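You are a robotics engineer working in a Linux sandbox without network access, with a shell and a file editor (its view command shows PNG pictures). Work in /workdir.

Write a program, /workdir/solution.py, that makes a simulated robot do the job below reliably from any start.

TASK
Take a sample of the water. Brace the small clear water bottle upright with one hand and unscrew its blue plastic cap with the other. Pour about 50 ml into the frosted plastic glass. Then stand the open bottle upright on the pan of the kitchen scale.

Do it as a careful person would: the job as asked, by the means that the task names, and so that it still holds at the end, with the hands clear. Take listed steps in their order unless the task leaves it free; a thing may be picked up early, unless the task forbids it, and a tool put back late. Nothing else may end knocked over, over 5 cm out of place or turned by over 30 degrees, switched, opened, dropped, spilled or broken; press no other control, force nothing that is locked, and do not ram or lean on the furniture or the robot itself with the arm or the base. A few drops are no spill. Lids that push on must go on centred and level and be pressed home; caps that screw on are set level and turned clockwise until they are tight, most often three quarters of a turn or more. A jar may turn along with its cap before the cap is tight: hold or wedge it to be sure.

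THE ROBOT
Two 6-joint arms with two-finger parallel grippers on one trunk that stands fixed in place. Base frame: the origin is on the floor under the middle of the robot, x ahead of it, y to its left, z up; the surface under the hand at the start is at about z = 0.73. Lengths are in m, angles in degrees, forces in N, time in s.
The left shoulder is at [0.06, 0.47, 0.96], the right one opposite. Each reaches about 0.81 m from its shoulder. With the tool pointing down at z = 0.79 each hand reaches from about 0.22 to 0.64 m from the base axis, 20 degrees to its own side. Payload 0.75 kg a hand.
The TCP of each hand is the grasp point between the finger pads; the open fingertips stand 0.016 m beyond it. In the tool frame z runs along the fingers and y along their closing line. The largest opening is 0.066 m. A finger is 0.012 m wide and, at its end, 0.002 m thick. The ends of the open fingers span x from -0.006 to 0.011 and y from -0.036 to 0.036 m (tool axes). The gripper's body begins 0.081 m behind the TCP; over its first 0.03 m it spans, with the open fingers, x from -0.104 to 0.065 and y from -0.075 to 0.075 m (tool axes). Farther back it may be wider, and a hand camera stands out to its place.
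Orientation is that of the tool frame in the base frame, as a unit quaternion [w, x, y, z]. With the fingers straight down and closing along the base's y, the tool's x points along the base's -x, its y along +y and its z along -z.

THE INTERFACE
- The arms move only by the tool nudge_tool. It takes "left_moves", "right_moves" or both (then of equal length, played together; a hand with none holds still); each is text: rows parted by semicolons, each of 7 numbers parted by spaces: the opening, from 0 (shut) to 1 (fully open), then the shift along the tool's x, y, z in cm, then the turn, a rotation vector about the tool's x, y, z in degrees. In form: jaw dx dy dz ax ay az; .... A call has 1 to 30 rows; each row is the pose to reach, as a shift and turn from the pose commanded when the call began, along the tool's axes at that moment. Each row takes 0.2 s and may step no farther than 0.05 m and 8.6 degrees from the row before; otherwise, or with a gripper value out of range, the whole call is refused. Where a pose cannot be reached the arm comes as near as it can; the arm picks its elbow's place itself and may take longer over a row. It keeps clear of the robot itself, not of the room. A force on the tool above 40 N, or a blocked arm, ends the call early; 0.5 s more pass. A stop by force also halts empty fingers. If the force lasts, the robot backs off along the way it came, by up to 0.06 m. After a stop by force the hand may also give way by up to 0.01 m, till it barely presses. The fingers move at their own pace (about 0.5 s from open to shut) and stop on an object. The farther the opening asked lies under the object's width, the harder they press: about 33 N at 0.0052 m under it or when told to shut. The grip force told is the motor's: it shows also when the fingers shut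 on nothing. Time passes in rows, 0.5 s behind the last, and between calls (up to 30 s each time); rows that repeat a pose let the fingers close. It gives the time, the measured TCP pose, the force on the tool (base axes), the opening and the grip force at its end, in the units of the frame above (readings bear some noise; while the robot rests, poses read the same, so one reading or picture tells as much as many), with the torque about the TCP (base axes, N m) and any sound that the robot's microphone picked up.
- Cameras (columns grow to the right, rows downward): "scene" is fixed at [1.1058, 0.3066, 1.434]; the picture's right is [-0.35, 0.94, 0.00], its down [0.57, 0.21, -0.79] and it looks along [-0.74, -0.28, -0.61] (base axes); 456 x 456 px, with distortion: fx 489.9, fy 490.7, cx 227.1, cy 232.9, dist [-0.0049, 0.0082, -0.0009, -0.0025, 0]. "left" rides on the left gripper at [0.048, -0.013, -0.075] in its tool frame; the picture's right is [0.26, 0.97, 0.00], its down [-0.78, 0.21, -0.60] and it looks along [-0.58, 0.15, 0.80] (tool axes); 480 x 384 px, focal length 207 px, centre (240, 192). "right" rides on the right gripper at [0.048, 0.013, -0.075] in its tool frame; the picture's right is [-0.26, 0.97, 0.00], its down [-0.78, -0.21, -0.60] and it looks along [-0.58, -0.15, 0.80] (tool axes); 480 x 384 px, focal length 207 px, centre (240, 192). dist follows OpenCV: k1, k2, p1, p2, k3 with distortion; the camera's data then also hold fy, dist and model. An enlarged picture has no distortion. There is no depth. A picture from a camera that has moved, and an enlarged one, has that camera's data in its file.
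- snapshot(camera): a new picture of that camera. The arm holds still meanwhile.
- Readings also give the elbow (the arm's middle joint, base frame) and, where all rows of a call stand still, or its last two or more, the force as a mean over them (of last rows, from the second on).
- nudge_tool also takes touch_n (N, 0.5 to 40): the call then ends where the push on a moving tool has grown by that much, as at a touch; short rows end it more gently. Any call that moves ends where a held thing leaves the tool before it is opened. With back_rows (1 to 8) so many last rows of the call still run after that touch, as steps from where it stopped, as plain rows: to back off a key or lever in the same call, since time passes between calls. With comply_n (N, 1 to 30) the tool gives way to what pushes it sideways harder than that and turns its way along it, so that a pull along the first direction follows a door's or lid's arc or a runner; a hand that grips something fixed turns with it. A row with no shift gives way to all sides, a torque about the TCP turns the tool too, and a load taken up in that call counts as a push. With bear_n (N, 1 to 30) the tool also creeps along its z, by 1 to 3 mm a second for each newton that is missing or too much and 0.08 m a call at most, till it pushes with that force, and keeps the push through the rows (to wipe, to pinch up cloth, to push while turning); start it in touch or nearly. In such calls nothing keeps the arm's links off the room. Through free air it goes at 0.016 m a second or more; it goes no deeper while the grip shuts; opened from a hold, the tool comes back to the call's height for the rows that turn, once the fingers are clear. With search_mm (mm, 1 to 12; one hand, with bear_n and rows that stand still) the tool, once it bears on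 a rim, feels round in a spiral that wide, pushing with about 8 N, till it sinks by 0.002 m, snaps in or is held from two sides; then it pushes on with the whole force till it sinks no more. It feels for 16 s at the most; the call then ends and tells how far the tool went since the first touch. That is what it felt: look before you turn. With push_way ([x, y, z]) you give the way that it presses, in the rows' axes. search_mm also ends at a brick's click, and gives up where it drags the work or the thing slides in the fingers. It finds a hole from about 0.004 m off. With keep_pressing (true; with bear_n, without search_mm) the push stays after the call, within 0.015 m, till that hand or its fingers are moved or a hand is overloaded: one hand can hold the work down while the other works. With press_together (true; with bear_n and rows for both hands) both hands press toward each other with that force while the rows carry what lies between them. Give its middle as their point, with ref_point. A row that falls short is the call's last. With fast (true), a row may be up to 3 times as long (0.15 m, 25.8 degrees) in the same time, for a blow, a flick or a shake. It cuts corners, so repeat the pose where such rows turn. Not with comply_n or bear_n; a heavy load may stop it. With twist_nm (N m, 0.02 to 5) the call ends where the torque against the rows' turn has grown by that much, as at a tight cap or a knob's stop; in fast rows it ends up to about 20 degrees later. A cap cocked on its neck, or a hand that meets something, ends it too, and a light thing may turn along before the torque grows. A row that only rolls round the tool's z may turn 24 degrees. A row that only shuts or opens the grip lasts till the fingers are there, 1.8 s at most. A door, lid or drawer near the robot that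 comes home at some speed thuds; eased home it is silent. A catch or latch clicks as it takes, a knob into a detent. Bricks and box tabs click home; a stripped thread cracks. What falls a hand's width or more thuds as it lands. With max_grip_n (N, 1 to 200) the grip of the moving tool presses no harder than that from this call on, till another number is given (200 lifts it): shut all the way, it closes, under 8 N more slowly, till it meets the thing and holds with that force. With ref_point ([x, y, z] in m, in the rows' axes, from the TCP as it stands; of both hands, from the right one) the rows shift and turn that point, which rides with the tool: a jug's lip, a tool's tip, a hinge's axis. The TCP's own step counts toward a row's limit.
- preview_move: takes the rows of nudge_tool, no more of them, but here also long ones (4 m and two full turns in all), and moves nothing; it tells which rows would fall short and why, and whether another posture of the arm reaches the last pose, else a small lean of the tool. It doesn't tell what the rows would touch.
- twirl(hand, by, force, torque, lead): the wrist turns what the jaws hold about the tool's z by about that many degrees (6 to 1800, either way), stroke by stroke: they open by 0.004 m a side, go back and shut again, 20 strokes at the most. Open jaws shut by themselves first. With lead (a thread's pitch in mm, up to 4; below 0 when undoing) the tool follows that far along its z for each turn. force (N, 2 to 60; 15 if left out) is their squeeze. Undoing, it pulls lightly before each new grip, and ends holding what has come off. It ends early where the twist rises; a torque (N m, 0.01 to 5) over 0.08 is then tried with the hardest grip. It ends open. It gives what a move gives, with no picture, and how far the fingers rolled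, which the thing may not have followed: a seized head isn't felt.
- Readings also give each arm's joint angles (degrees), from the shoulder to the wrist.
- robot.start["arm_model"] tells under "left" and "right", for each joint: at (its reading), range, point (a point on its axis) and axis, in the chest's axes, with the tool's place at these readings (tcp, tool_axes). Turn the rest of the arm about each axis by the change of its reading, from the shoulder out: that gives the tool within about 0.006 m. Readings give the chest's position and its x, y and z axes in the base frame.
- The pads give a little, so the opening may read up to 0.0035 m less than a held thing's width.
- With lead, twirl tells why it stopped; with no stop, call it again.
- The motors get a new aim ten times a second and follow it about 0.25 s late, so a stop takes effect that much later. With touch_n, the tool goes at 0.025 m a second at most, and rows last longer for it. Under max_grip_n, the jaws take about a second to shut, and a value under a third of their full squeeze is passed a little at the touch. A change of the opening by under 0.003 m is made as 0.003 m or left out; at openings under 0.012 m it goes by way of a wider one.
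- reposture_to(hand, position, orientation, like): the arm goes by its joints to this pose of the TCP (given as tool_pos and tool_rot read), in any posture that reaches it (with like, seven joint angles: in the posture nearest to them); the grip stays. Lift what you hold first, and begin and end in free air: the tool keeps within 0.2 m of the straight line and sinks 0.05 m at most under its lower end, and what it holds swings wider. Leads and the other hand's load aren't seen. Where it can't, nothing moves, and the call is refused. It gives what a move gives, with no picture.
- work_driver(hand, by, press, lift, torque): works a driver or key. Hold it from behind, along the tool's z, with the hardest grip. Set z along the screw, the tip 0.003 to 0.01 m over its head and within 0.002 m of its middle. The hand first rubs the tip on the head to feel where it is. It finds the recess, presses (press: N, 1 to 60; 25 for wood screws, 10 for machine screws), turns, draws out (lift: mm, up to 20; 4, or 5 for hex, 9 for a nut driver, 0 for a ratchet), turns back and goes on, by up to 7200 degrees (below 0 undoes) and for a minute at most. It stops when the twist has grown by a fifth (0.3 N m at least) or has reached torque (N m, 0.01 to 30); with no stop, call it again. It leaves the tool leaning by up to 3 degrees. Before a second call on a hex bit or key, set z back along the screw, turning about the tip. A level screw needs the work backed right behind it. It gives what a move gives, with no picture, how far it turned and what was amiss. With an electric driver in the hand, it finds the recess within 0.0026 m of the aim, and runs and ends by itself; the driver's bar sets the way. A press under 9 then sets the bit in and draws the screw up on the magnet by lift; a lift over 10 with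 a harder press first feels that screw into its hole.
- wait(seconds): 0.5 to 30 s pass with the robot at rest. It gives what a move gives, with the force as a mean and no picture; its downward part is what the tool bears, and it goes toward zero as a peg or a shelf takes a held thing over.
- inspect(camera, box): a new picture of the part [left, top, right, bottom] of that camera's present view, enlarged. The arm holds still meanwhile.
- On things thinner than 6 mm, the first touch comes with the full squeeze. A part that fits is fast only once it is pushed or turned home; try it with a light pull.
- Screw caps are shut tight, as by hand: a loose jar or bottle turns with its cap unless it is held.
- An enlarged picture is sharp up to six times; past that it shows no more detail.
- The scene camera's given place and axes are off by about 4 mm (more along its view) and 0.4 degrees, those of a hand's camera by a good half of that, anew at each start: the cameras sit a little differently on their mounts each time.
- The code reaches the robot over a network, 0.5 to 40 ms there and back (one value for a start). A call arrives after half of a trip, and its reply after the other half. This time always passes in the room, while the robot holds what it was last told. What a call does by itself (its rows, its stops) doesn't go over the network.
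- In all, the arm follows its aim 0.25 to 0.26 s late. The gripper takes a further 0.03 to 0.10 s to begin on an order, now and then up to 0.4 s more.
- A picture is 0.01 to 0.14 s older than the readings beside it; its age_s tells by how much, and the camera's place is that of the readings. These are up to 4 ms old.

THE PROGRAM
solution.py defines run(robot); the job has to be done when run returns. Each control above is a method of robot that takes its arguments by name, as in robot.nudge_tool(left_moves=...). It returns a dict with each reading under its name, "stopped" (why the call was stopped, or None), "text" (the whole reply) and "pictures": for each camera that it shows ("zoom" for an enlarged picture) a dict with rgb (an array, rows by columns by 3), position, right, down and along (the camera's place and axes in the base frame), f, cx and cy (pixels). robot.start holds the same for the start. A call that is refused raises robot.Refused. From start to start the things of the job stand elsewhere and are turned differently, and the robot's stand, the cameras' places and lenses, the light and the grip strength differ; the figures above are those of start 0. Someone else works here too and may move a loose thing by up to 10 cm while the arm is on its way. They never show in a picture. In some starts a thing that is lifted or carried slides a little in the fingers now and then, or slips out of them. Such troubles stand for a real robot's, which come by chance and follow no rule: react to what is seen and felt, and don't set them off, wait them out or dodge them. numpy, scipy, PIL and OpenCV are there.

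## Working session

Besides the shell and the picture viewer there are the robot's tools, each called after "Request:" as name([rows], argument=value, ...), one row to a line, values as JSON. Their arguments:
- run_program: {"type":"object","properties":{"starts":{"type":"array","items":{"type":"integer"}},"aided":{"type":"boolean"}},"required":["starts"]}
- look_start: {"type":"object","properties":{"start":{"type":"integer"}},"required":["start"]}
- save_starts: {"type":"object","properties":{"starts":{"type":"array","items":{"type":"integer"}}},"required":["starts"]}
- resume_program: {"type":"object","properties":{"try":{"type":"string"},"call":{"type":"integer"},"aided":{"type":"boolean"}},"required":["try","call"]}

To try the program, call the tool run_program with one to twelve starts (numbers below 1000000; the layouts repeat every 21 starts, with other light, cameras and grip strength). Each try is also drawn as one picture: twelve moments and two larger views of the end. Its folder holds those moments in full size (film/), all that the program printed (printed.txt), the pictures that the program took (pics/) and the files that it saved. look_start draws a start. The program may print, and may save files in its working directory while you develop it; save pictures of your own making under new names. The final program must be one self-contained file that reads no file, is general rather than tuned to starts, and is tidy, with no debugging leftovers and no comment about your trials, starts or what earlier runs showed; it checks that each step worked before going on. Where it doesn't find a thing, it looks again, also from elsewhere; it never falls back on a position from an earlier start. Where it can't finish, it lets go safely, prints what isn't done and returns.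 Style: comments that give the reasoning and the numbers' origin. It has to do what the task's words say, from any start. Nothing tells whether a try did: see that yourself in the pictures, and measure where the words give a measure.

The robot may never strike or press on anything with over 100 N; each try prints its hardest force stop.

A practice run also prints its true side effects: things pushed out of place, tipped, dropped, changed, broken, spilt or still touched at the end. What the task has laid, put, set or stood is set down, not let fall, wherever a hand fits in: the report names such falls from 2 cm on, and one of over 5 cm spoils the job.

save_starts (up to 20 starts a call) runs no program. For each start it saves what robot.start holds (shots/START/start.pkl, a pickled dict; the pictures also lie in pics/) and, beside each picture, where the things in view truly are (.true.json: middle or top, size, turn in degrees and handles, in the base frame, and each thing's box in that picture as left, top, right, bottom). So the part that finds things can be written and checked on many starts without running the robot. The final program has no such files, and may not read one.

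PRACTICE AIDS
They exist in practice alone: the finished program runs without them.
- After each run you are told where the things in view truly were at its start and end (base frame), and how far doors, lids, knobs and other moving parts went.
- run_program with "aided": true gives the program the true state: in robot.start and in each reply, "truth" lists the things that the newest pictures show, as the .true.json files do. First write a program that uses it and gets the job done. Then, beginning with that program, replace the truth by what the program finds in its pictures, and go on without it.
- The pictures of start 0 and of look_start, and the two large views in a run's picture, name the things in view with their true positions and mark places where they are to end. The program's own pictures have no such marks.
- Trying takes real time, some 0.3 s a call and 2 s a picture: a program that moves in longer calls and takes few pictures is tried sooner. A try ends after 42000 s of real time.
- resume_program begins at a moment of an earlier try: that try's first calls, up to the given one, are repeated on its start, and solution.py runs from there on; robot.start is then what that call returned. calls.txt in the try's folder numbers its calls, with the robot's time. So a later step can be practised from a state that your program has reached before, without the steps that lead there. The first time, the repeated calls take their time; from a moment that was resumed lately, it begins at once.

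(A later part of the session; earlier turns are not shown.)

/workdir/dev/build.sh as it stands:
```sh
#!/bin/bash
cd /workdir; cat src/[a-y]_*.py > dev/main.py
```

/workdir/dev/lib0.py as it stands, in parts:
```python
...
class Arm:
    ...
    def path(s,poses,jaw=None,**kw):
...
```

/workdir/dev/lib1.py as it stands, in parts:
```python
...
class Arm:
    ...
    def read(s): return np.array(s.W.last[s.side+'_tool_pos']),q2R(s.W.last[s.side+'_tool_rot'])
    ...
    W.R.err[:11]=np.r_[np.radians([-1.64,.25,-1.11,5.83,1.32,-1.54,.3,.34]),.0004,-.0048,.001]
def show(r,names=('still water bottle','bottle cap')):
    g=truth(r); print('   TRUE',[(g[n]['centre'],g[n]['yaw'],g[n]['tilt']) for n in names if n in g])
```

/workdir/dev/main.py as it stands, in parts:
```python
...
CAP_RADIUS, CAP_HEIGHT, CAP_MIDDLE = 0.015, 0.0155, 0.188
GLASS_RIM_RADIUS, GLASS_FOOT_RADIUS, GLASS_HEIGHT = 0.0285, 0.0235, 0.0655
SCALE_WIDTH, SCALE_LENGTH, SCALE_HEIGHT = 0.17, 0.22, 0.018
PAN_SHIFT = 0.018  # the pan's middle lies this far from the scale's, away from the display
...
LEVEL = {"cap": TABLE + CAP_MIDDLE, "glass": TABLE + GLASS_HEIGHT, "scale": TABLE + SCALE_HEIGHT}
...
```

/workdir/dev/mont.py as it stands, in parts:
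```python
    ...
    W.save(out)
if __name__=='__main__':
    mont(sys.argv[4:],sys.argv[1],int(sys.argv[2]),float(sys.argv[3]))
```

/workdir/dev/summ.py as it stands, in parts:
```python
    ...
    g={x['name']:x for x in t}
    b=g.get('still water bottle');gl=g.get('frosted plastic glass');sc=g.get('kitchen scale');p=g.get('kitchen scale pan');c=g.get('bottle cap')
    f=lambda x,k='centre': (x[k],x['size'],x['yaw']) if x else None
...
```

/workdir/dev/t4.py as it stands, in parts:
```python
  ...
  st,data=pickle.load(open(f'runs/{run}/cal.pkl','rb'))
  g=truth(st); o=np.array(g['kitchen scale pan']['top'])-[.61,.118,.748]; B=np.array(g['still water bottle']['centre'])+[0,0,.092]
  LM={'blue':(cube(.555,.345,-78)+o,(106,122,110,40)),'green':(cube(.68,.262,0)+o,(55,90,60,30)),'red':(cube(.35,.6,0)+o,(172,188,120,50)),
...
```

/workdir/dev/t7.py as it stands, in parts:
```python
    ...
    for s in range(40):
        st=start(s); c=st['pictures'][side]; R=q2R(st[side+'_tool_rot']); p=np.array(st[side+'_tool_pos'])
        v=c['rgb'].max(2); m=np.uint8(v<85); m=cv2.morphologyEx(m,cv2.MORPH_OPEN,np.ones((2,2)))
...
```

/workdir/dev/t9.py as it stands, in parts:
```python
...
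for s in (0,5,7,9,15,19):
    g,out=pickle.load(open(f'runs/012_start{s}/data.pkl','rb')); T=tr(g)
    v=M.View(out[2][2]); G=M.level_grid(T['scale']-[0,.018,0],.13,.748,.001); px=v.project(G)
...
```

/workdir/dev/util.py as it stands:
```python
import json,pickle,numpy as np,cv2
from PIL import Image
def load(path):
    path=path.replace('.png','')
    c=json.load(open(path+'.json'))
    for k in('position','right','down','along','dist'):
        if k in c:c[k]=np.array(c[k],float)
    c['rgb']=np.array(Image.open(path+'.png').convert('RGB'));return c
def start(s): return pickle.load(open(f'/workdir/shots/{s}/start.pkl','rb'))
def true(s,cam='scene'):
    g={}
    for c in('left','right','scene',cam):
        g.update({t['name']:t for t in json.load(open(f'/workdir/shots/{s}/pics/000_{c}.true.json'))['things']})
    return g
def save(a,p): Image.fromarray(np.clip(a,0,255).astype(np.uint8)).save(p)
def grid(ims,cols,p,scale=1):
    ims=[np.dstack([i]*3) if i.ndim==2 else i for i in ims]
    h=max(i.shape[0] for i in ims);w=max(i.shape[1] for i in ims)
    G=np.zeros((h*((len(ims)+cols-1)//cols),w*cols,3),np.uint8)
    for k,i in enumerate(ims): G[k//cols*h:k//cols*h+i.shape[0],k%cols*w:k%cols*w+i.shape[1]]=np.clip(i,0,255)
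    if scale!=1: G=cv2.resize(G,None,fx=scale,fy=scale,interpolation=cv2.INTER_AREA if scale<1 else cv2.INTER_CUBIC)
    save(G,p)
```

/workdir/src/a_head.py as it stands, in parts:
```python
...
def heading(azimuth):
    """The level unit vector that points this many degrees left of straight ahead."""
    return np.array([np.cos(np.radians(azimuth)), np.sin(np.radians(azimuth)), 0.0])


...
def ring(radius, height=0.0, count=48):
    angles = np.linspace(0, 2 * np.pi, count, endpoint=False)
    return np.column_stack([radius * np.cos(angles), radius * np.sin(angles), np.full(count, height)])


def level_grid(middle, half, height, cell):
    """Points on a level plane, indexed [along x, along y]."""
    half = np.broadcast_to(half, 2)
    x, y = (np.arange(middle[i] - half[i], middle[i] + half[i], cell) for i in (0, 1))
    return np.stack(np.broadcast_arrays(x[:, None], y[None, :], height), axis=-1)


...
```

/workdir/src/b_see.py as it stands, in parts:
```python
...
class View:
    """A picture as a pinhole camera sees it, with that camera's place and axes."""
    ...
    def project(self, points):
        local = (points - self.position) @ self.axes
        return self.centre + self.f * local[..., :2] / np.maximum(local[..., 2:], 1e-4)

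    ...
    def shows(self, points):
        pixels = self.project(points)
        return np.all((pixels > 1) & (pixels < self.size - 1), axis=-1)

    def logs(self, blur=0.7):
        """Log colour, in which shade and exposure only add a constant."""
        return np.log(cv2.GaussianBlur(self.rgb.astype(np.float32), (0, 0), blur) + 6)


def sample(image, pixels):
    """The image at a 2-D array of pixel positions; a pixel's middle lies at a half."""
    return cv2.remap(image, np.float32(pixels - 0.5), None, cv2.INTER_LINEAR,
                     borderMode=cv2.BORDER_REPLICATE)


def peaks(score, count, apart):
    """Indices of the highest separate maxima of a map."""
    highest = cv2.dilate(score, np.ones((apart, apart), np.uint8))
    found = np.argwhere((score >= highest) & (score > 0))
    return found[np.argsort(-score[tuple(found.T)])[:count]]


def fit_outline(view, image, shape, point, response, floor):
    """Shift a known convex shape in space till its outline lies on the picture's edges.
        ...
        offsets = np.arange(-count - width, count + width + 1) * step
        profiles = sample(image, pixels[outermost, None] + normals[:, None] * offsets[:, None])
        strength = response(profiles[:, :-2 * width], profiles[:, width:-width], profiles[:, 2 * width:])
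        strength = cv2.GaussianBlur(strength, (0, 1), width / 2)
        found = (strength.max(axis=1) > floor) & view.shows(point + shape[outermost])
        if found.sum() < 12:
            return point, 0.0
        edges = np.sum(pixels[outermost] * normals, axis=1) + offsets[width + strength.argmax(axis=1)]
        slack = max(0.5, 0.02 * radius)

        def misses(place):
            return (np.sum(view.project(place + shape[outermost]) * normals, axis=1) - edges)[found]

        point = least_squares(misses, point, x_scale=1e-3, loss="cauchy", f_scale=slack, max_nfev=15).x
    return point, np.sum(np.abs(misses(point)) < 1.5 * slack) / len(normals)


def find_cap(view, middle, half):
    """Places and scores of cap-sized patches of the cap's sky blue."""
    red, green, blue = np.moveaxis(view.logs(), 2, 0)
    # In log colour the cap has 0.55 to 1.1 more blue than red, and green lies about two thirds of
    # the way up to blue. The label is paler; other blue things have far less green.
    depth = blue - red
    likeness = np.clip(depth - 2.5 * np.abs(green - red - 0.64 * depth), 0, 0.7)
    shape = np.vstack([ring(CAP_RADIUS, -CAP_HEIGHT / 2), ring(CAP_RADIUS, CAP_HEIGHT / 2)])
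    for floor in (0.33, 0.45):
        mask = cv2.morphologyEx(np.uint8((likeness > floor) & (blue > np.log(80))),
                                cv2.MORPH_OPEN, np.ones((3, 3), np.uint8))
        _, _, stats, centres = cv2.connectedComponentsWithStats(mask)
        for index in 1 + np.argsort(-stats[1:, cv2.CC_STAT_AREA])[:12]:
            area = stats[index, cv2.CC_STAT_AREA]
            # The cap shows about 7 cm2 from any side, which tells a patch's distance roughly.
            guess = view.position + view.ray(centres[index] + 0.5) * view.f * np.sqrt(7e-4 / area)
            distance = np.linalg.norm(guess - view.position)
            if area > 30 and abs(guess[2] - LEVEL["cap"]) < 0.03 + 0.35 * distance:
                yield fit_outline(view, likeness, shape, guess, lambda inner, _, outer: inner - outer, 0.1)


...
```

View /workdir/dev/v.png

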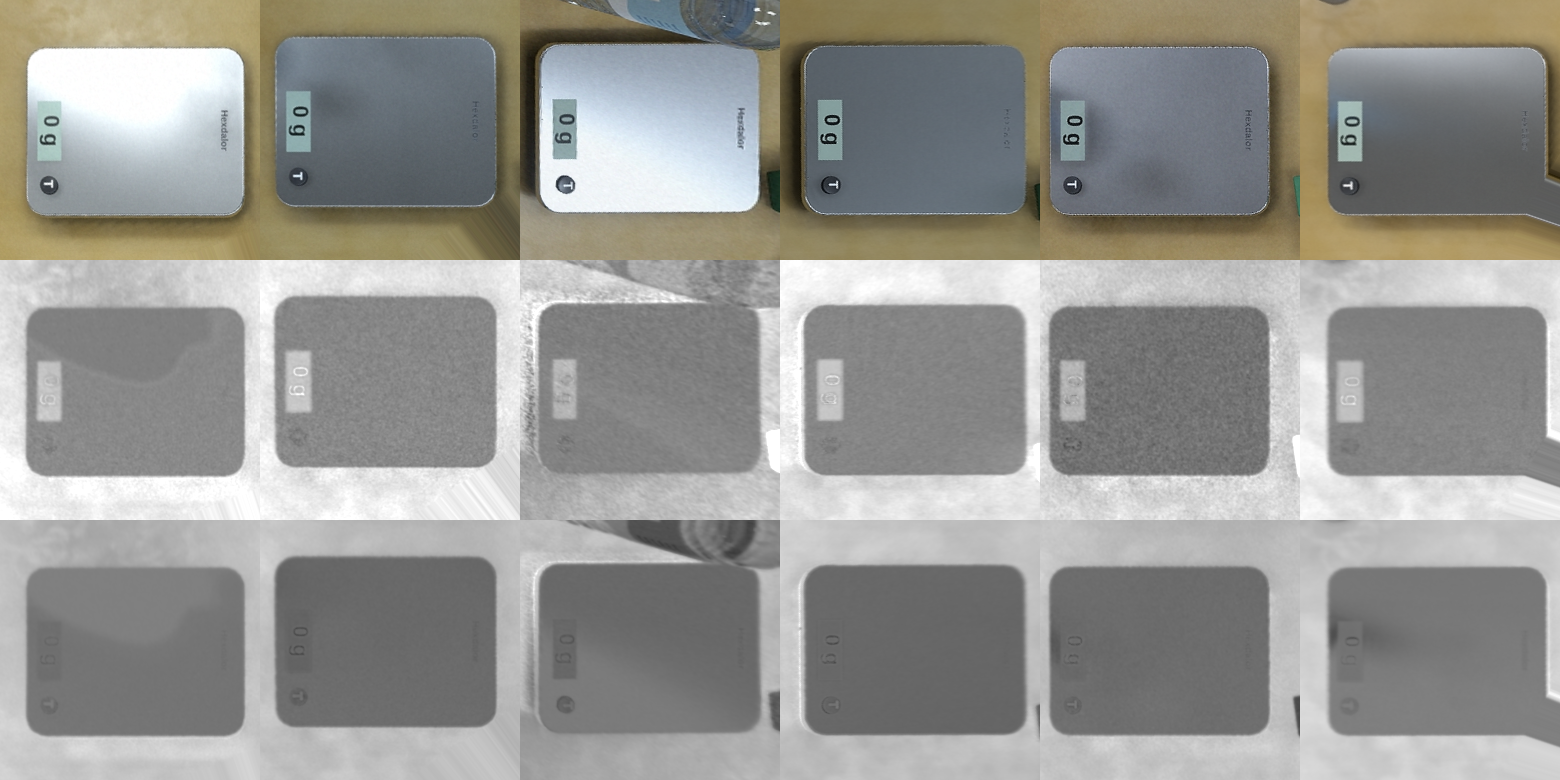

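```bash
cd /workdir; python - <<'E'
s=open('src/b_see.py').read()
i=s.index('def find_cap(')
s=s[:i]+'''def cap_colour(view):
    """How much each pixel is of the cap's sky blue, from 0 to 0.7.

    In log colour the cap has 0.55 to 1.1 more blue than red, and green lies about two thirds of
    the way up to blue. The label is paler; other blue things have far less green.
    """
    red, green, blue = np.moveaxis(view.logs(), 2, 0)
    depth = blue - red
    return np.clip(depth - 2.5 * np.abs(green - red - 0.64 * depth), 0, 0.7) * (blue > np.log(70))


def guess_cap(view, middle, half):
    """Rough places of cap-sized patches of the cap's colour, the bluest first."""
    colour = cap_colour(view)
    for floor in (0.45, 0.3):
        mask = cv2.morphologyEx(np.uint8(colour > floor), cv2.MORPH_OPEN, np.ones((3, 3), np.uint8))
        _, _, stats, centres = cv2.connectedComponentsWithStats(mask)
        for index in 1 + np.argsort(-stats[1:, cv2.CC_STAT_AREA])[:12]:
            area, ray = stats[index, cv2.CC_STAT_AREA], view.ray(centres[index] + 0.5)
            # The cap shows about 7 cm2 from any side, which tells a patch's distance roughly.
            sight = ray * view.f * np.sqrt(7e-4 / area)
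            drop = LEVEL["cap"] - view.position[2]
            if area > 20 and abs(sight[2] - drop) < 0.03 + 0.5 * abs(drop):
                yield view.position + (sight * drop / sight[2] if drop < -0.3 else sight)


def fit_cap(view, guess):
    shape = np.vstack([ring(CAP_RADIUS, -CAP_HEIGHT / 2), ring(CAP_RADIUS, CAP_HEIGHT / 2)])
    return fit_outline(view, cap_colour(view), shape, guess, lambda inner, _, outer: inner - outer, 0.1)


def guess_glass(view, middle, half):
    """Rough places of thin bright rings of the rim's size, the clearest first.

    The rim is the one part of the frosted glass that shows in any light, and best in blue, where
    the yellow wood behind it is darkest.
    """
    cell = 0.0015
    grid = level_grid(middle, half + 0.04, LEVEL["glass"], cell)
    pixels_per_m = view.f / max(view.depth(grid[len(grid) // 2, grid.shape[1] // 2]), 0.15)
    width = 2 * int(max(1.0, 0.003 * pixels_per_m)) + 1  # about 6 mm, three times the rim's
    ridges = cv2.morphologyEx(view.logs(max(0.6, 0.0004 * pixels_per_m))[..., 2],
                              cv2.MORPH_TOPHAT, np.ones((width, width), np.uint8))
    plan = sample(np.minimum(ridges, 0.12), view.project(grid)) * view.shows(grid)
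    x, y = np.mgrid[-28:29, -28:29] * cell
    score = np.zeros(plan.shape, np.float32)
    for radius in GLASS_RIM_RADIUS * np.array([0.92, 1.0, 1.08]):  # a hand's height may be off
        off = np.hypot(x, y) - radius
        on, beside = np.exp(-(off / 0.0016) ** 2), np.exp(-((np.abs(off) - 0.006) / 0.002) ** 2)
        score = np.maximum(score, cv2.filter2D(plan, -1, on / on.sum() - beside / beside.sum()))
    return [grid[tuple(index)] for index in peaks(score, 6, 15)]


def fit_glass(view, guess):
    return fit_outline(view, view.logs()[..., 2], ring(GLASS_RIM_RADIUS, count=192), guess,
                       lambda inner, on, outer: np.minimum(on - np.maximum(inner, outer), 0.3), 0.02)


def table_colours(view, grid):
    """For points of a level plane: how warm each looks (wood 1, grey 0), how green, and if seen."""
    red, green, blue = np.moveaxis(sample(view.logs(), view.project(grid)), 2, 0)
    warmth, seen = red - blue, view.shows(grid) & (green > np.log(50))  # the robot is darker
    wood = seen & (warmth > 0.3)
    return warmth / (np.median(warmth[wood]) if wood.any() else 0.7), green - (red + blue) / 2, seen


def match_scale(view, middle, half=0.04):
    """The pan's middle and a score: a grey oblong amid wood, with a greenish display at one end."""
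    cell = 0.004
    grid = level_grid(middle, half + 0.14, LEVEL["scale"], cell)
    warmth, greenness, seen = table_colours(view, grid)
    grey = np.float32(np.clip(3.5 * (0.45 - warmth), -1, 1) * seen)
    greenness = np.float32(np.clip(greenness, -0.06, 0.12) * (grey > 0.5))
    x, y = np.mgrid[-40:41, -40:41] * cell
    best = (middle, 0.0)
    for yaw in range(0, 360, 6):
        way = heading(yaw)  # from the display toward the pan
        along, across = x * way[0] + y * way[1], x * way[1] - y * way[0]
        outside = np.maximum(np.abs(along) - SCALE_LENGTH / 2, np.abs(across) - SCALE_WIDTH / 2)
        inner, outer = (outside < 0) & (outside > -0.025), (outside > 0.004) & (outside < 0.025)
        # The display measures 60 x 24 mm, lies 87 mm from the scale's middle and has 0.06 more
        # log green than the steel round it.
        off_display = np.maximum(np.abs(along + 0.087) - 0.012, np.abs(across) - 0.03)
        display, frame = off_display < 0, (off_display > 0.003) & (off_display < 0.02) & (outside < 0)
        outline = cv2.filter2D(grey, -1, (inner / inner.sum() - outer / outer.sum()) / 2)
        glow = cv2.filter2D(greenness, -1, display / display.sum() - frame / frame.sum())
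        score = outline * np.clip(0.3 + glow / 0.05, 0, 1)
        index = np.unravel_index(np.argmax(score), score.shape)
        if score[index] > best[1]:
            best = (grid[index] + PAN_SHIFT * way, score[index])
    return best


def guess_scale(view, middle, half):
    pan, score = match_scale(view, middle, half)
    return [pan] if score > 0.2 else []


GUESS = {"cap": guess_cap, "glass": guess_glass, "scale": guess_scale}
FIT = {"cap": fit_cap, "glass": fit_glass, "scale": match_scale}


def find(view, thing, middle, half):
    """Where a close view shows the thing, within half of middle on the table; or None."""
    best, best_score = None, 0.5  # at least half of the outline has to show
    for guess in GUESS[thing](view, middle, half):
        point, score = FIT[thing](view, guess)
        # A look-alike of another size comes out at the wrong height. Allowed are 25 mm for a hand
        # that is not yet calibrated and 6% for the apparent size.
        slack = 0.06 * np.abs(point - view.position)
        if score > best_score and np.all(np.abs(point - np.append(middle[:2], LEVEL[thing]))
                                         < slack + [half, half, 0.025]):
            best, best_score = point, score
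    return best


'''
open('src/b_see.py','w').write(s)
E
dev/build.sh; cat > dev/t8.py <<'E'
import sys,time,glob; sys.path.insert(0,'/workdir/dev')
from util import *; import main as M
np.set_printoptions(suppress=True,precision=1,linewidth=200)
def tr(g): return {'cap':np.array(g['still water bottle']['centre'])+[0,0,.092],'glass':np.array(g['frosted plastic glass']['centre'])+[0,0,.0325],'scale':np.array(g['kitchen scale pan']['top'])}
def err(v,p,T):
    s=p-v.position; return (p-s*(p[2]-T[2])/s[2]-T)[:2]*1000
def rank(v,T,th):
    c=list(M.GUESS[th](v,M.REACH_MIDDLE,M.REACH_HALF)); r=[i for i,p in enumerate(c) if np.linalg.norm(err(v,p,T))<28]
    return f"{r[0] if r else 'MISS'}/{len(c)}"+(f"({M.match_scale(v,T)[1]:.2f})" if th=='scale' else '')
def test(v,T,th):
    p=M.find(v,th,T,.07)
    if p is None: return th+' MISS '+str([round(M.FIT[th](v,g)[1],2) for g in M.GUESS[th](v,T,.07)])
    return f'{th} {M.FIT[th](v,p)[1]:.2f} e={err(v,p,T)} r={100*(np.linalg.norm(p-v.position)/np.linalg.norm(T-v.position)-1):.1f}%'
if __name__=='__main__':
  o=[]
  for s in range(40):
    T=tr(true(s)); v=M.View(start(s)['pictures']['scene'],'scene')
    o.append(f'{s}: '+' '.join(rank(v,T[th],th) for th in T))
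  print(' | '.join(o))
  for s in (0,5,7,9,15,19):
    g,out=pickle.load(open(f'runs/012_start{s}/data.pkl','rb')); T=tr(g)
    print(s,' | '.join(cam[0]+':'+test(M.View(c,cam),T[n],n) for n,cam,c,t in out if n!='all'))
E
python dev/t8.py
```

```text
0: 0/4 0/6 0/1(0.89) | 1: 1/5 0/6 0/1(0.32) | 2: 0/3 0/6 0/1(0.74) | 3: 0/4 0/6 0/1(0.81) | 4: 0/2 0/6 0/1(0.75) | 5: 0/4 0/6 0/1(0.90) | 6: 0/4 0/6 0/1(0.88) | 7: 0/3 0/6 0/1(0.68) | 8: 0/4 0/6 0/1(0.84) | 9: 0/3 0/6 0/1(0.93) | 10: 1/2 0/6 0/1(0.93) | 11: 0/3 0/6 0/1(0.85) | 12: 1/4 0/6 0/1(0.93) | 13: 0/2 0/6 0/1(0.79) | 14: 0/2 0/6 0/1(0.94) | 15: 1/5 0/6 0/1(0.97) | 16: 0/2 0/6 0/1(0.80) | 17: 1/2 0/6 0/1(0.93) | 18: 0/3 0/6 0/1(0.81) | 19: 0/2 0/6 0/1(0.80) | 20: 0/8 0/6 0/1(0.60) | 21: 0/1 0/6 0/1(0.83) | 22: 2/3 1/6 0/1(0.94) | 23: 0/2 0/6 0/1(0.88) | 24: 0/3 0/6 0/1(0.89) | 25: 0/2 0/6 0/1(0.93) | 26: MISS/1 0/6 0/1(0.31) | 27: 0/3 0/6 0/1(0.92) | 28: 1/7 0/6 0/1(0.93) | 29: 0/3 0/6 0/1(0.85) | 30: 0/2 0/6 0/1(0.92) | 31: 0/1 0/6 0/1(0.89) | 32: 0/3 0/6 0/1(0.95) | 33: 1/2 0/6 0/1(0.92) | 34: MISS/1 0/6 0/1(0.94) | 35: 0/4 0/6 0/1(0.87) | 36: 0/1 0/6 0/1(0.90) | 37: 0/2 0/6 0/1(0.94) | 38: 1/4 0/6 0/1(0.92) | 39: 0/1 0/6 0/1(0.86)
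0 s:glass 1.00 e=[1.8 3.7] r=1.4% | s:cap 0.81 e=[3.2 7.2] r=-0.4% | s:scale 0.89 e=[-2.  6.] r=-0.0% | l:glass 0.96 e=[2.2 0.6] r=0.1% | l:glass MISS [np.float64(0.35), 0.0, 0.0, 0.0, 0.0, 0.0]
5 s:glass 0.92 e=[-10.8  -5.1] r=0.4% | s:cap 0.94 e=[-9.9 -7.9] r=1.2% | s:scale 0.93 e=[-10.  -6.] r=0.5% | l:glass 0.98 e=[-10.3  -9.8] r=0.5% | l:glass 0.67 e=[-20.3  -7.7] r=1.8%
7 s:glass 1.00 e=[-2.  -0.9] r=0.8% | s:cap 1.00 e=[-1.6 -0.6] r=0.9% | s:scale 0.70 e=[-2. -2.] r=-0.2% | l:glass 0.96 e=[2.6 4.2] r=0.7% | l:glass 0.98 e=[ 4.6 -1. ] r=0.3%
9 s:glass 0.96 e=[-1.4  3.8] r=1.3% | s:cap 0.96 e=[-1.1  3.5] r=1.1% | s:scale 0.89 e=[-2.  2.] r=0.2% | l:glass 0.98 e=[-7.9  3.6] r=1.2% | l:glass 0.92 e=[-13.    9.2] r=1.7%
15 s:glass 0.81 e=[  1.  -11.8] r=0.7% | s:cap 1.00 e=[  0.8 -10.5] r=1.4% | s:scale 0.93 e=[ -2. -10.] r=0.2% | l:glass 0.94 e=[20.4  6.9] r=2.2% | l:glass 0.96 e=[32.2 -5.7] r=0.3%
19 s:glass 1.00 e=[1.9 6.2] r=0.5% | s:cap 1.00 e=[2.1 8.6] r=1.8% | s:scale 0.82 e=[-2.  6.] r=-0.4% | l:glass 0.98 e=[-12.6 -13.2] r=0.2% | l:glass MISS [0.0, np.float64(0.27), 0.0, 0.0, 0.0, 0.0]
```

```bash
cd /workdir; cat > dev/t9.py <<'E'
import sys,time; sys.path.insert(0,'/workdir/dev')
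from t8 import *
ims=[]
for s,th,h in ((26,'cap',.08),(34,'cap',.08),(22,'cap',.08),(1,'scale',.2),(26,'scale',.2)):
    T=tr(true(s))[th]; v=M.View(start(s)['pictures']['scene'],'scene'); u=v.project(T).astype(int); k=int(h*v.f/v.depth(T))
    c=v.rgb[max(0,u[1]-k):u[1]+k,max(0,u[0]-k):u[0]+k]; ims.append(cv2.resize(c,(300,300),interpolation=cv2.INTER_NEAREST))
    print(s,v.rgb[u[1]-2,u[0]],v.rgb[u[1]+2,u[0]])
g,out=pickle.load(open(f'runs/012_start0/data.pkl','rb')); ims.append(out[-1][2]['rgb'][40:340,90:390])
for s in range(40):
    T=tr(true(s))['cap']; v=M.View(start(s)['pictures']['scene'],'scene'); u=v.project(T).astype(int)
    L=v.logs()[u[1]-8:u[1]+8,u[0]-8:u[0]+8].reshape(-1,3); k=np.argsort(-(L[:,2]-L[:,0])*(L[:,2]>np.log(150)))[10:40]; l=np.median(L[k],0); print(s,np.exp(l).round()-6,'%.2f %.2f'%(l[2]-l[0],(l[1]-l[0])/(l[2]-l[0])),end=' | ')
grid(ims,6,'dev/v.png')
E
python dev/t9.py
```

```text
26 [202 248 255] [ 96 139 177]
34 [133 185 222] [141 184 224]
22 [188 236 251] [106 156 191]
1 [249 255 255] [245 254 255]
26 [255 255 255] [255 255 255]
0 [108. 174. 230.] 0.73 0.63 | 1 [125. 190. 250.] 0.67 0.60 | 2 [ 99. 157. 215.] 0.74 0.59 | 3 [112. 173. 232.] 0.70 0.59 | 4 [ 98. 151. 199.] 0.68 0.61 | 5 [ 79. 136. 190.] 0.83 0.61 | 6 [ 96. 153. 208.] 0.75 0.60 | 7 [104. 168. 227.] 0.75 0.61 | 8 [ 87. 139. 185.] 0.72 0.62 | 9 [ 70. 116. 161.] 0.79 0.60 | 10 [111. 157. 198.] 0.56 0.59 | 11 [ 87. 141. 192.] 0.76 0.61 | 12 [113. 178. 241.] 0.73 0.60 | 13 [ 99. 156. 209.] 0.72 0.61 | 14 [110. 161. 208.] 0.61 0.59 | 15 [112. 177. 244.] 0.75 0.59 | 16 [123. 175. 228.] 0.59 0.57 | 17 [119. 173. 227.] 0.62 0.58 | 18 [ 89. 146. 199.] 0.77 0.61 | 19 [ 84. 135. 179.] 0.72 0.62 | 20 [ 83. 141. 192.] 0.79 0.63 | 21 [132. 186. 225.] 0.52 0.64 | 22 [123. 162. 194.] 0.44 0.60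 | 23 [108. 166. 226.] 0.72 0.58 | 24 [105. 168. 218.] 0.71 0.64 | 25 [ 88. 133. 179.] 0.68 0.57 | 26 [107. 145. 182.] 0.51 0.57 | 27 [107. 158. 204.] 0.62 0.60 | 28 [ 90. 147. 209.] 0.80 0.58 | 29 [107. 166. 207.] 0.63 0.66 | 30 [109. 167. 216.] 0.66 0.62 | 31 [100. 145. 188.] 0.61 0.59 | 32 [ 75. 118. 156.] 0.70 0.62 | 33 [154. 217. 245.] 0.45 0.73 | 34 [124. 178. 228.] 0.59 0.60 | 35 [ 83. 134. 187.] 0.77 0.58 | 36 [108. 152. 196.] 0.57 0.57 | 37 [ 89. 135. 181.] 0.67 0.58 | 38 [109. 160. 209.] 0.63 0.59 | 39 [ 88. 134. 177.] 0.67 0.61 | 
```

View /workdir/dev/v.png

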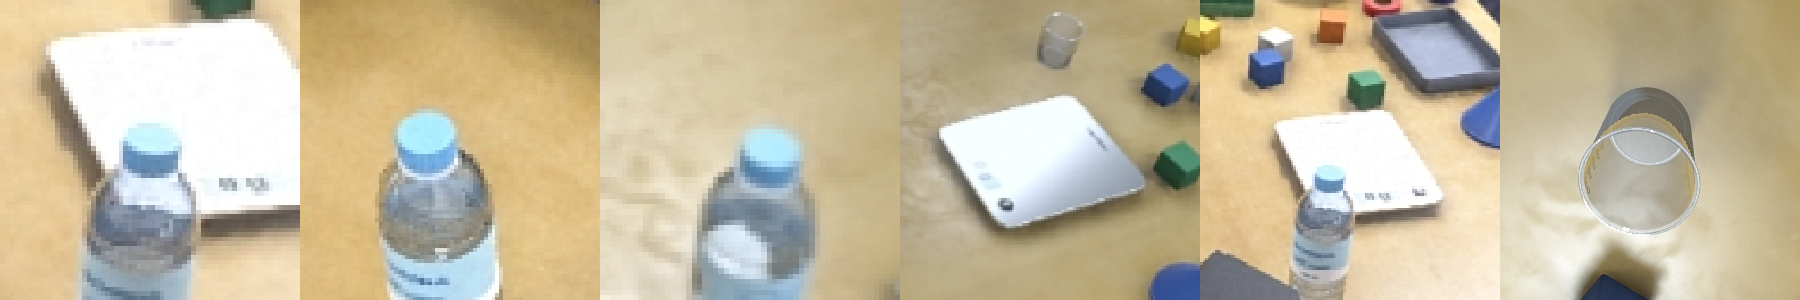

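```bash
cd /workdir; python - <<'E'
s=open('src/b_see.py').read()
def rep(a,b):
    global s
    assert s.count(a)==1,(a,s.count(a)); s=s.replace(a,b)
rep('''    the way up to blue. The label is paler; other blue things have far less green.
    """
    red, green, blue = np.moveaxis(view.logs(), 2, 0)
    depth = blue - red
''','''    the way up to blue. The label is paler; other blue things have far less green. Where bright
    light clips the blue, the green stands in for it.
    """
    red, green, blue = np.moveaxis(view.logs(), 2, 0)
    depth = np.maximum(blue - red, (green - red) / 0.64 * (blue > np.log(230)))
''')
rep("for floor in (0.45, 0.3):","for floor in (0.5, 0.35, 0.24):")
rep('''    return fit_outline(view, cap_colour(view), shape, guess, lambda inner, _, outer: inner - outer, 0.1)
''','''
    def edge(inner, _, outer):
        """A change of colour, weighted by how much it leads out of the cap's blue."""
        change = np.minimum(np.linalg.norm(inner[..., :3] - outer[..., :3], axis=-1), 1.2)
        return change * np.minimum(inner[..., 3] / 0.25, 1) * (1 - np.minimum(outer[..., 3] / 0.35, 0.75))

    return fit_outline(view, np.dstack([view.logs(), np.float32(cap_colour(view))]), shape, guess, edge, 0.04)
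''')
rep('''    return fit_outline(view, view.logs()[..., 2], ring(GLASS_RIM_RADIUS, count=192), guess,
                       lambda inner, on, outer: np.minimum(on - np.maximum(inner, outer), 0.3), 0.02)
''','''    def ridge(inner, on, outer):
        """Brighter than both sides, or on a glare at least brighter than the darker one."""
        return np.minimum(on - 0.7 * np.maximum(inner, outer) - 0.3 * np.minimum(inner, outer), 0.3)

    return fit_outline(view, view.logs()[..., 2], ring(GLASS_RIM_RADIUS, count=192), guess, ridge, 0.02)
''')
rep("slack = max(0.5, 0.02 * radius)","slack = max(0.5, 0.025 * radius)")
i=s.index('def table_colours'); j=s.index('def guess_scale')
s=s[:i]+'''def table_colours(view, grid):
    """For points of a level plane: log colour, warmth (wood 1, grey 0) and whether they show."""
    logs = sample(view.logs(), view.project(grid))
    warmth = logs[..., 0] - logs[..., 2]
    seen = view.shows(grid) & (logs[..., 1] > np.log(50))  # darker than that is the robot
    wood = seen & (warmth > 0.3)
    return logs, warmth / (np.median(warmth[wood]) if wood.any() else 0.7), seen


def match_scale(view, middle, half=0.04):
    """The pan's middle and a score: a grey oblong amid wood, with display and button at one end.

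    The steel mirrors the room and looks anything from slate to white, so only its lack of colour
    counts. The display has 0.06 more log green than the steel, unless glare washes it out; the
    button is black in any light.
    """
    cell = 0.004
    grid = level_grid(middle, half + 0.14, LEVEL["scale"], cell)
    logs, warmth, seen = table_colours(view, grid)
    grey = np.float32(np.clip(3.5 * (0.45 - warmth), -1, 1) * seen)
    green = np.float32(np.clip(logs @ [-0.5, 1, -0.5], -0.06, 0.12) * (grey > 0.5))
    dark = cv2.morphologyEx(logs[..., 1], cv2.MORPH_BLACKHAT, np.ones((7, 7), np.uint8))
    dark = np.float32(np.minimum(dark, 0.5) * view.shows(grid))
    x, y = np.mgrid[-40:41, -40:41] * cell

    def contrast(image, on, off):
        return cv2.filter2D(image, -1, on / on.sum() - off / off.sum())

    best = (middle, 0.0)
    for yaw in range(0, 360, 6):
        way = heading(yaw)  # from the display toward the pan
        along, across = x * way[0] + y * way[1], x * way[1] - y * way[0]
        outside = np.maximum(np.abs(along) - SCALE_LENGTH / 2, np.abs(across) - SCALE_WIDTH / 2)
        # Display (60 x 24 mm) and button (18 mm, 55 mm to its side) lie 87 mm from the middle.
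        display = (np.abs(along + 0.087) < 0.012) & (np.abs(across) < 0.03)
        button = np.hypot(along + 0.087, across - 0.055) < 0.009
        steel = (outside < -0.005) & (along > -0.065) & (along < -0.03)
        outline = contrast(grey, (outside < 0) & (outside > -0.025), (outside > 0.004) & (outside < 0.025))
        marks = contrast(green, display, steel) / 0.07 + contrast(dark, button, steel) / 0.7
        score = outline / 2 * np.clip(0.3 + marks, 0, 1)
        index = np.unravel_index(np.argmax(score), score.shape)
        if score[index] > best[1]:
            best = (grid[index] + PAN_SHIFT * way, score[index])
    return best


'''+s[j:]
open('src/b_see.py','w').write(s)
E
dev/build.sh; python dev/t8.py
```

```text
0: 0/10 0/6 0/1(0.89) | 1: 1/6 0/6 0/1(0.83) | 2: 0/4 0/6 0/1(0.74) | 3: 0/7 0/6 0/1(0.85) | 4: 0/3 0/6 0/1(0.75) | 5: 0/8 0/6 0/1(0.90) | 6: 0/7 0/6 0/1(0.88) | 7: 0/5 0/6 0/1(0.68) | 8: 0/6 0/6 0/1(0.84) | 9: 0/6 0/6 0/1(0.93) | 10: 0/4 0/6 0/1(0.93) | 11: 0/5 0/6 0/1(0.85) | 12: 0/5 0/6 0/1(0.93) | 13: 0/4 0/6 0/1(0.79) | 14: 0/4 0/6 0/1(0.94) | 15: 1/6 0/6 0/1(0.97) | 16: 0/2 0/6 0/1(0.80) | 17: 0/5 0/6 0/1(0.93) | 18: 0/6 0/6 0/1(0.81) | 19: 0/4 0/6 0/1(0.80) | 20: 0/16 0/6 0/1(0.69) | 21: 0/3 0/6 0/1(0.83) | 22: 1/6 1/6 0/1(0.94) | 23: 0/4 0/6 0/1(0.88) | 24: 0/4 0/6 0/1(0.89) | 25: 0/5 0/6 0/1(0.93) | 26: 1/2 0/6 MISS/1(0.37) | 27: 0/6 0/6 0/1(0.92) | 28: 0/11 0/6 0/1(0.93) | 29: 0/4 0/6 0/1(0.85) | 30: 0/5 0/6 0/1(0.92) | 31: 0/4 0/6 0/1(0.89) | 32: 0/5 0/6 0/1(0.95) | 33: 0/6 0/6 0/1(0.92) | 34: 0/4 0/6 0/1(0.94) | 35: 0/5 0/6 0/1(0.87) | 36: 0/2 0/6 0/1(0.90) | 37: 0/3 0/6 0/1(0.94) | 38: 1/7 0/6 0/1(0.92) | 39: 0/5 0/6 0/1(0.86)
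0 s:glass 1.00 e=[1.8 3.7] r=1.3% | s:cap 0.83 e=[4.  7.7] r=-1.1% | s:scale 0.89 e=[-2.  6.] r=-0.0% | l:glass 0.96 e=[2.1 0.7] r=0.3% | l:glass 0.85 e=[ 2.7 -2.2] r=-0.6%
5 s:glass 1.00 e=[-10.7  -5.1] r=0.7% | s:cap 0.81 e=[-9.8 -7.9] r=-0.5% | s:scale 0.93 e=[-10.  -6.] r=0.5% | l:glass 1.00 e=[-10.3  -9.7] r=0.6% | l:glass 0.98 e=[-20.4  -7.7] r=1.8%
7 s:glass 1.00 e=[-2.  -0.9] r=0.8% | s:cap 1.00 e=[-1.6 -0.7] r=-0.5% | s:scale 0.70 e=[-2. -2.] r=-0.2% | l:glass 1.00 e=[2.6 4.3] r=0.7% | l:glass 1.00 e=[ 4.6 -1. ] r=0.4%
9 s:glass 0.96 e=[-1.5  3.8] r=1.3% | s:cap 0.81 e=[-0.9  3.1] r=-0.7% | s:scale 0.89 e=[-2.  2.] r=0.2% | l:glass 0.98 e=[-8.1  3.7] r=1.1% | l:glass 1.00 e=[-13.1   9.1] r=2.1%
15 s:glass 0.88 e=[  1.1 -11.9] r=1.0% | s:cap 0.94 e=[  0.8 -10.5] r=-0.1% | s:scale 0.93 e=[ -2. -10.] r=0.2% | l:glass 1.00 e=[20.3  6.9] r=2.1% | l:glass 0.98 e=[32.2 -5.7] r=0.4%
19 s:glass 1.00 e=[2.  6.3] r=0.6% | s:cap 1.00 e=[2.  8.6] r=-0.3% | s:scale 0.82 e=[-2.  6.] r=-0.4% | l:glass 1.00 e=[-12.6 -13.2] r=0.3% | l:glass MISS [0.0, np.float64(0.44), np.float64(0.31), np.float64(0.21), np.float64(0.15), 0.0]
```

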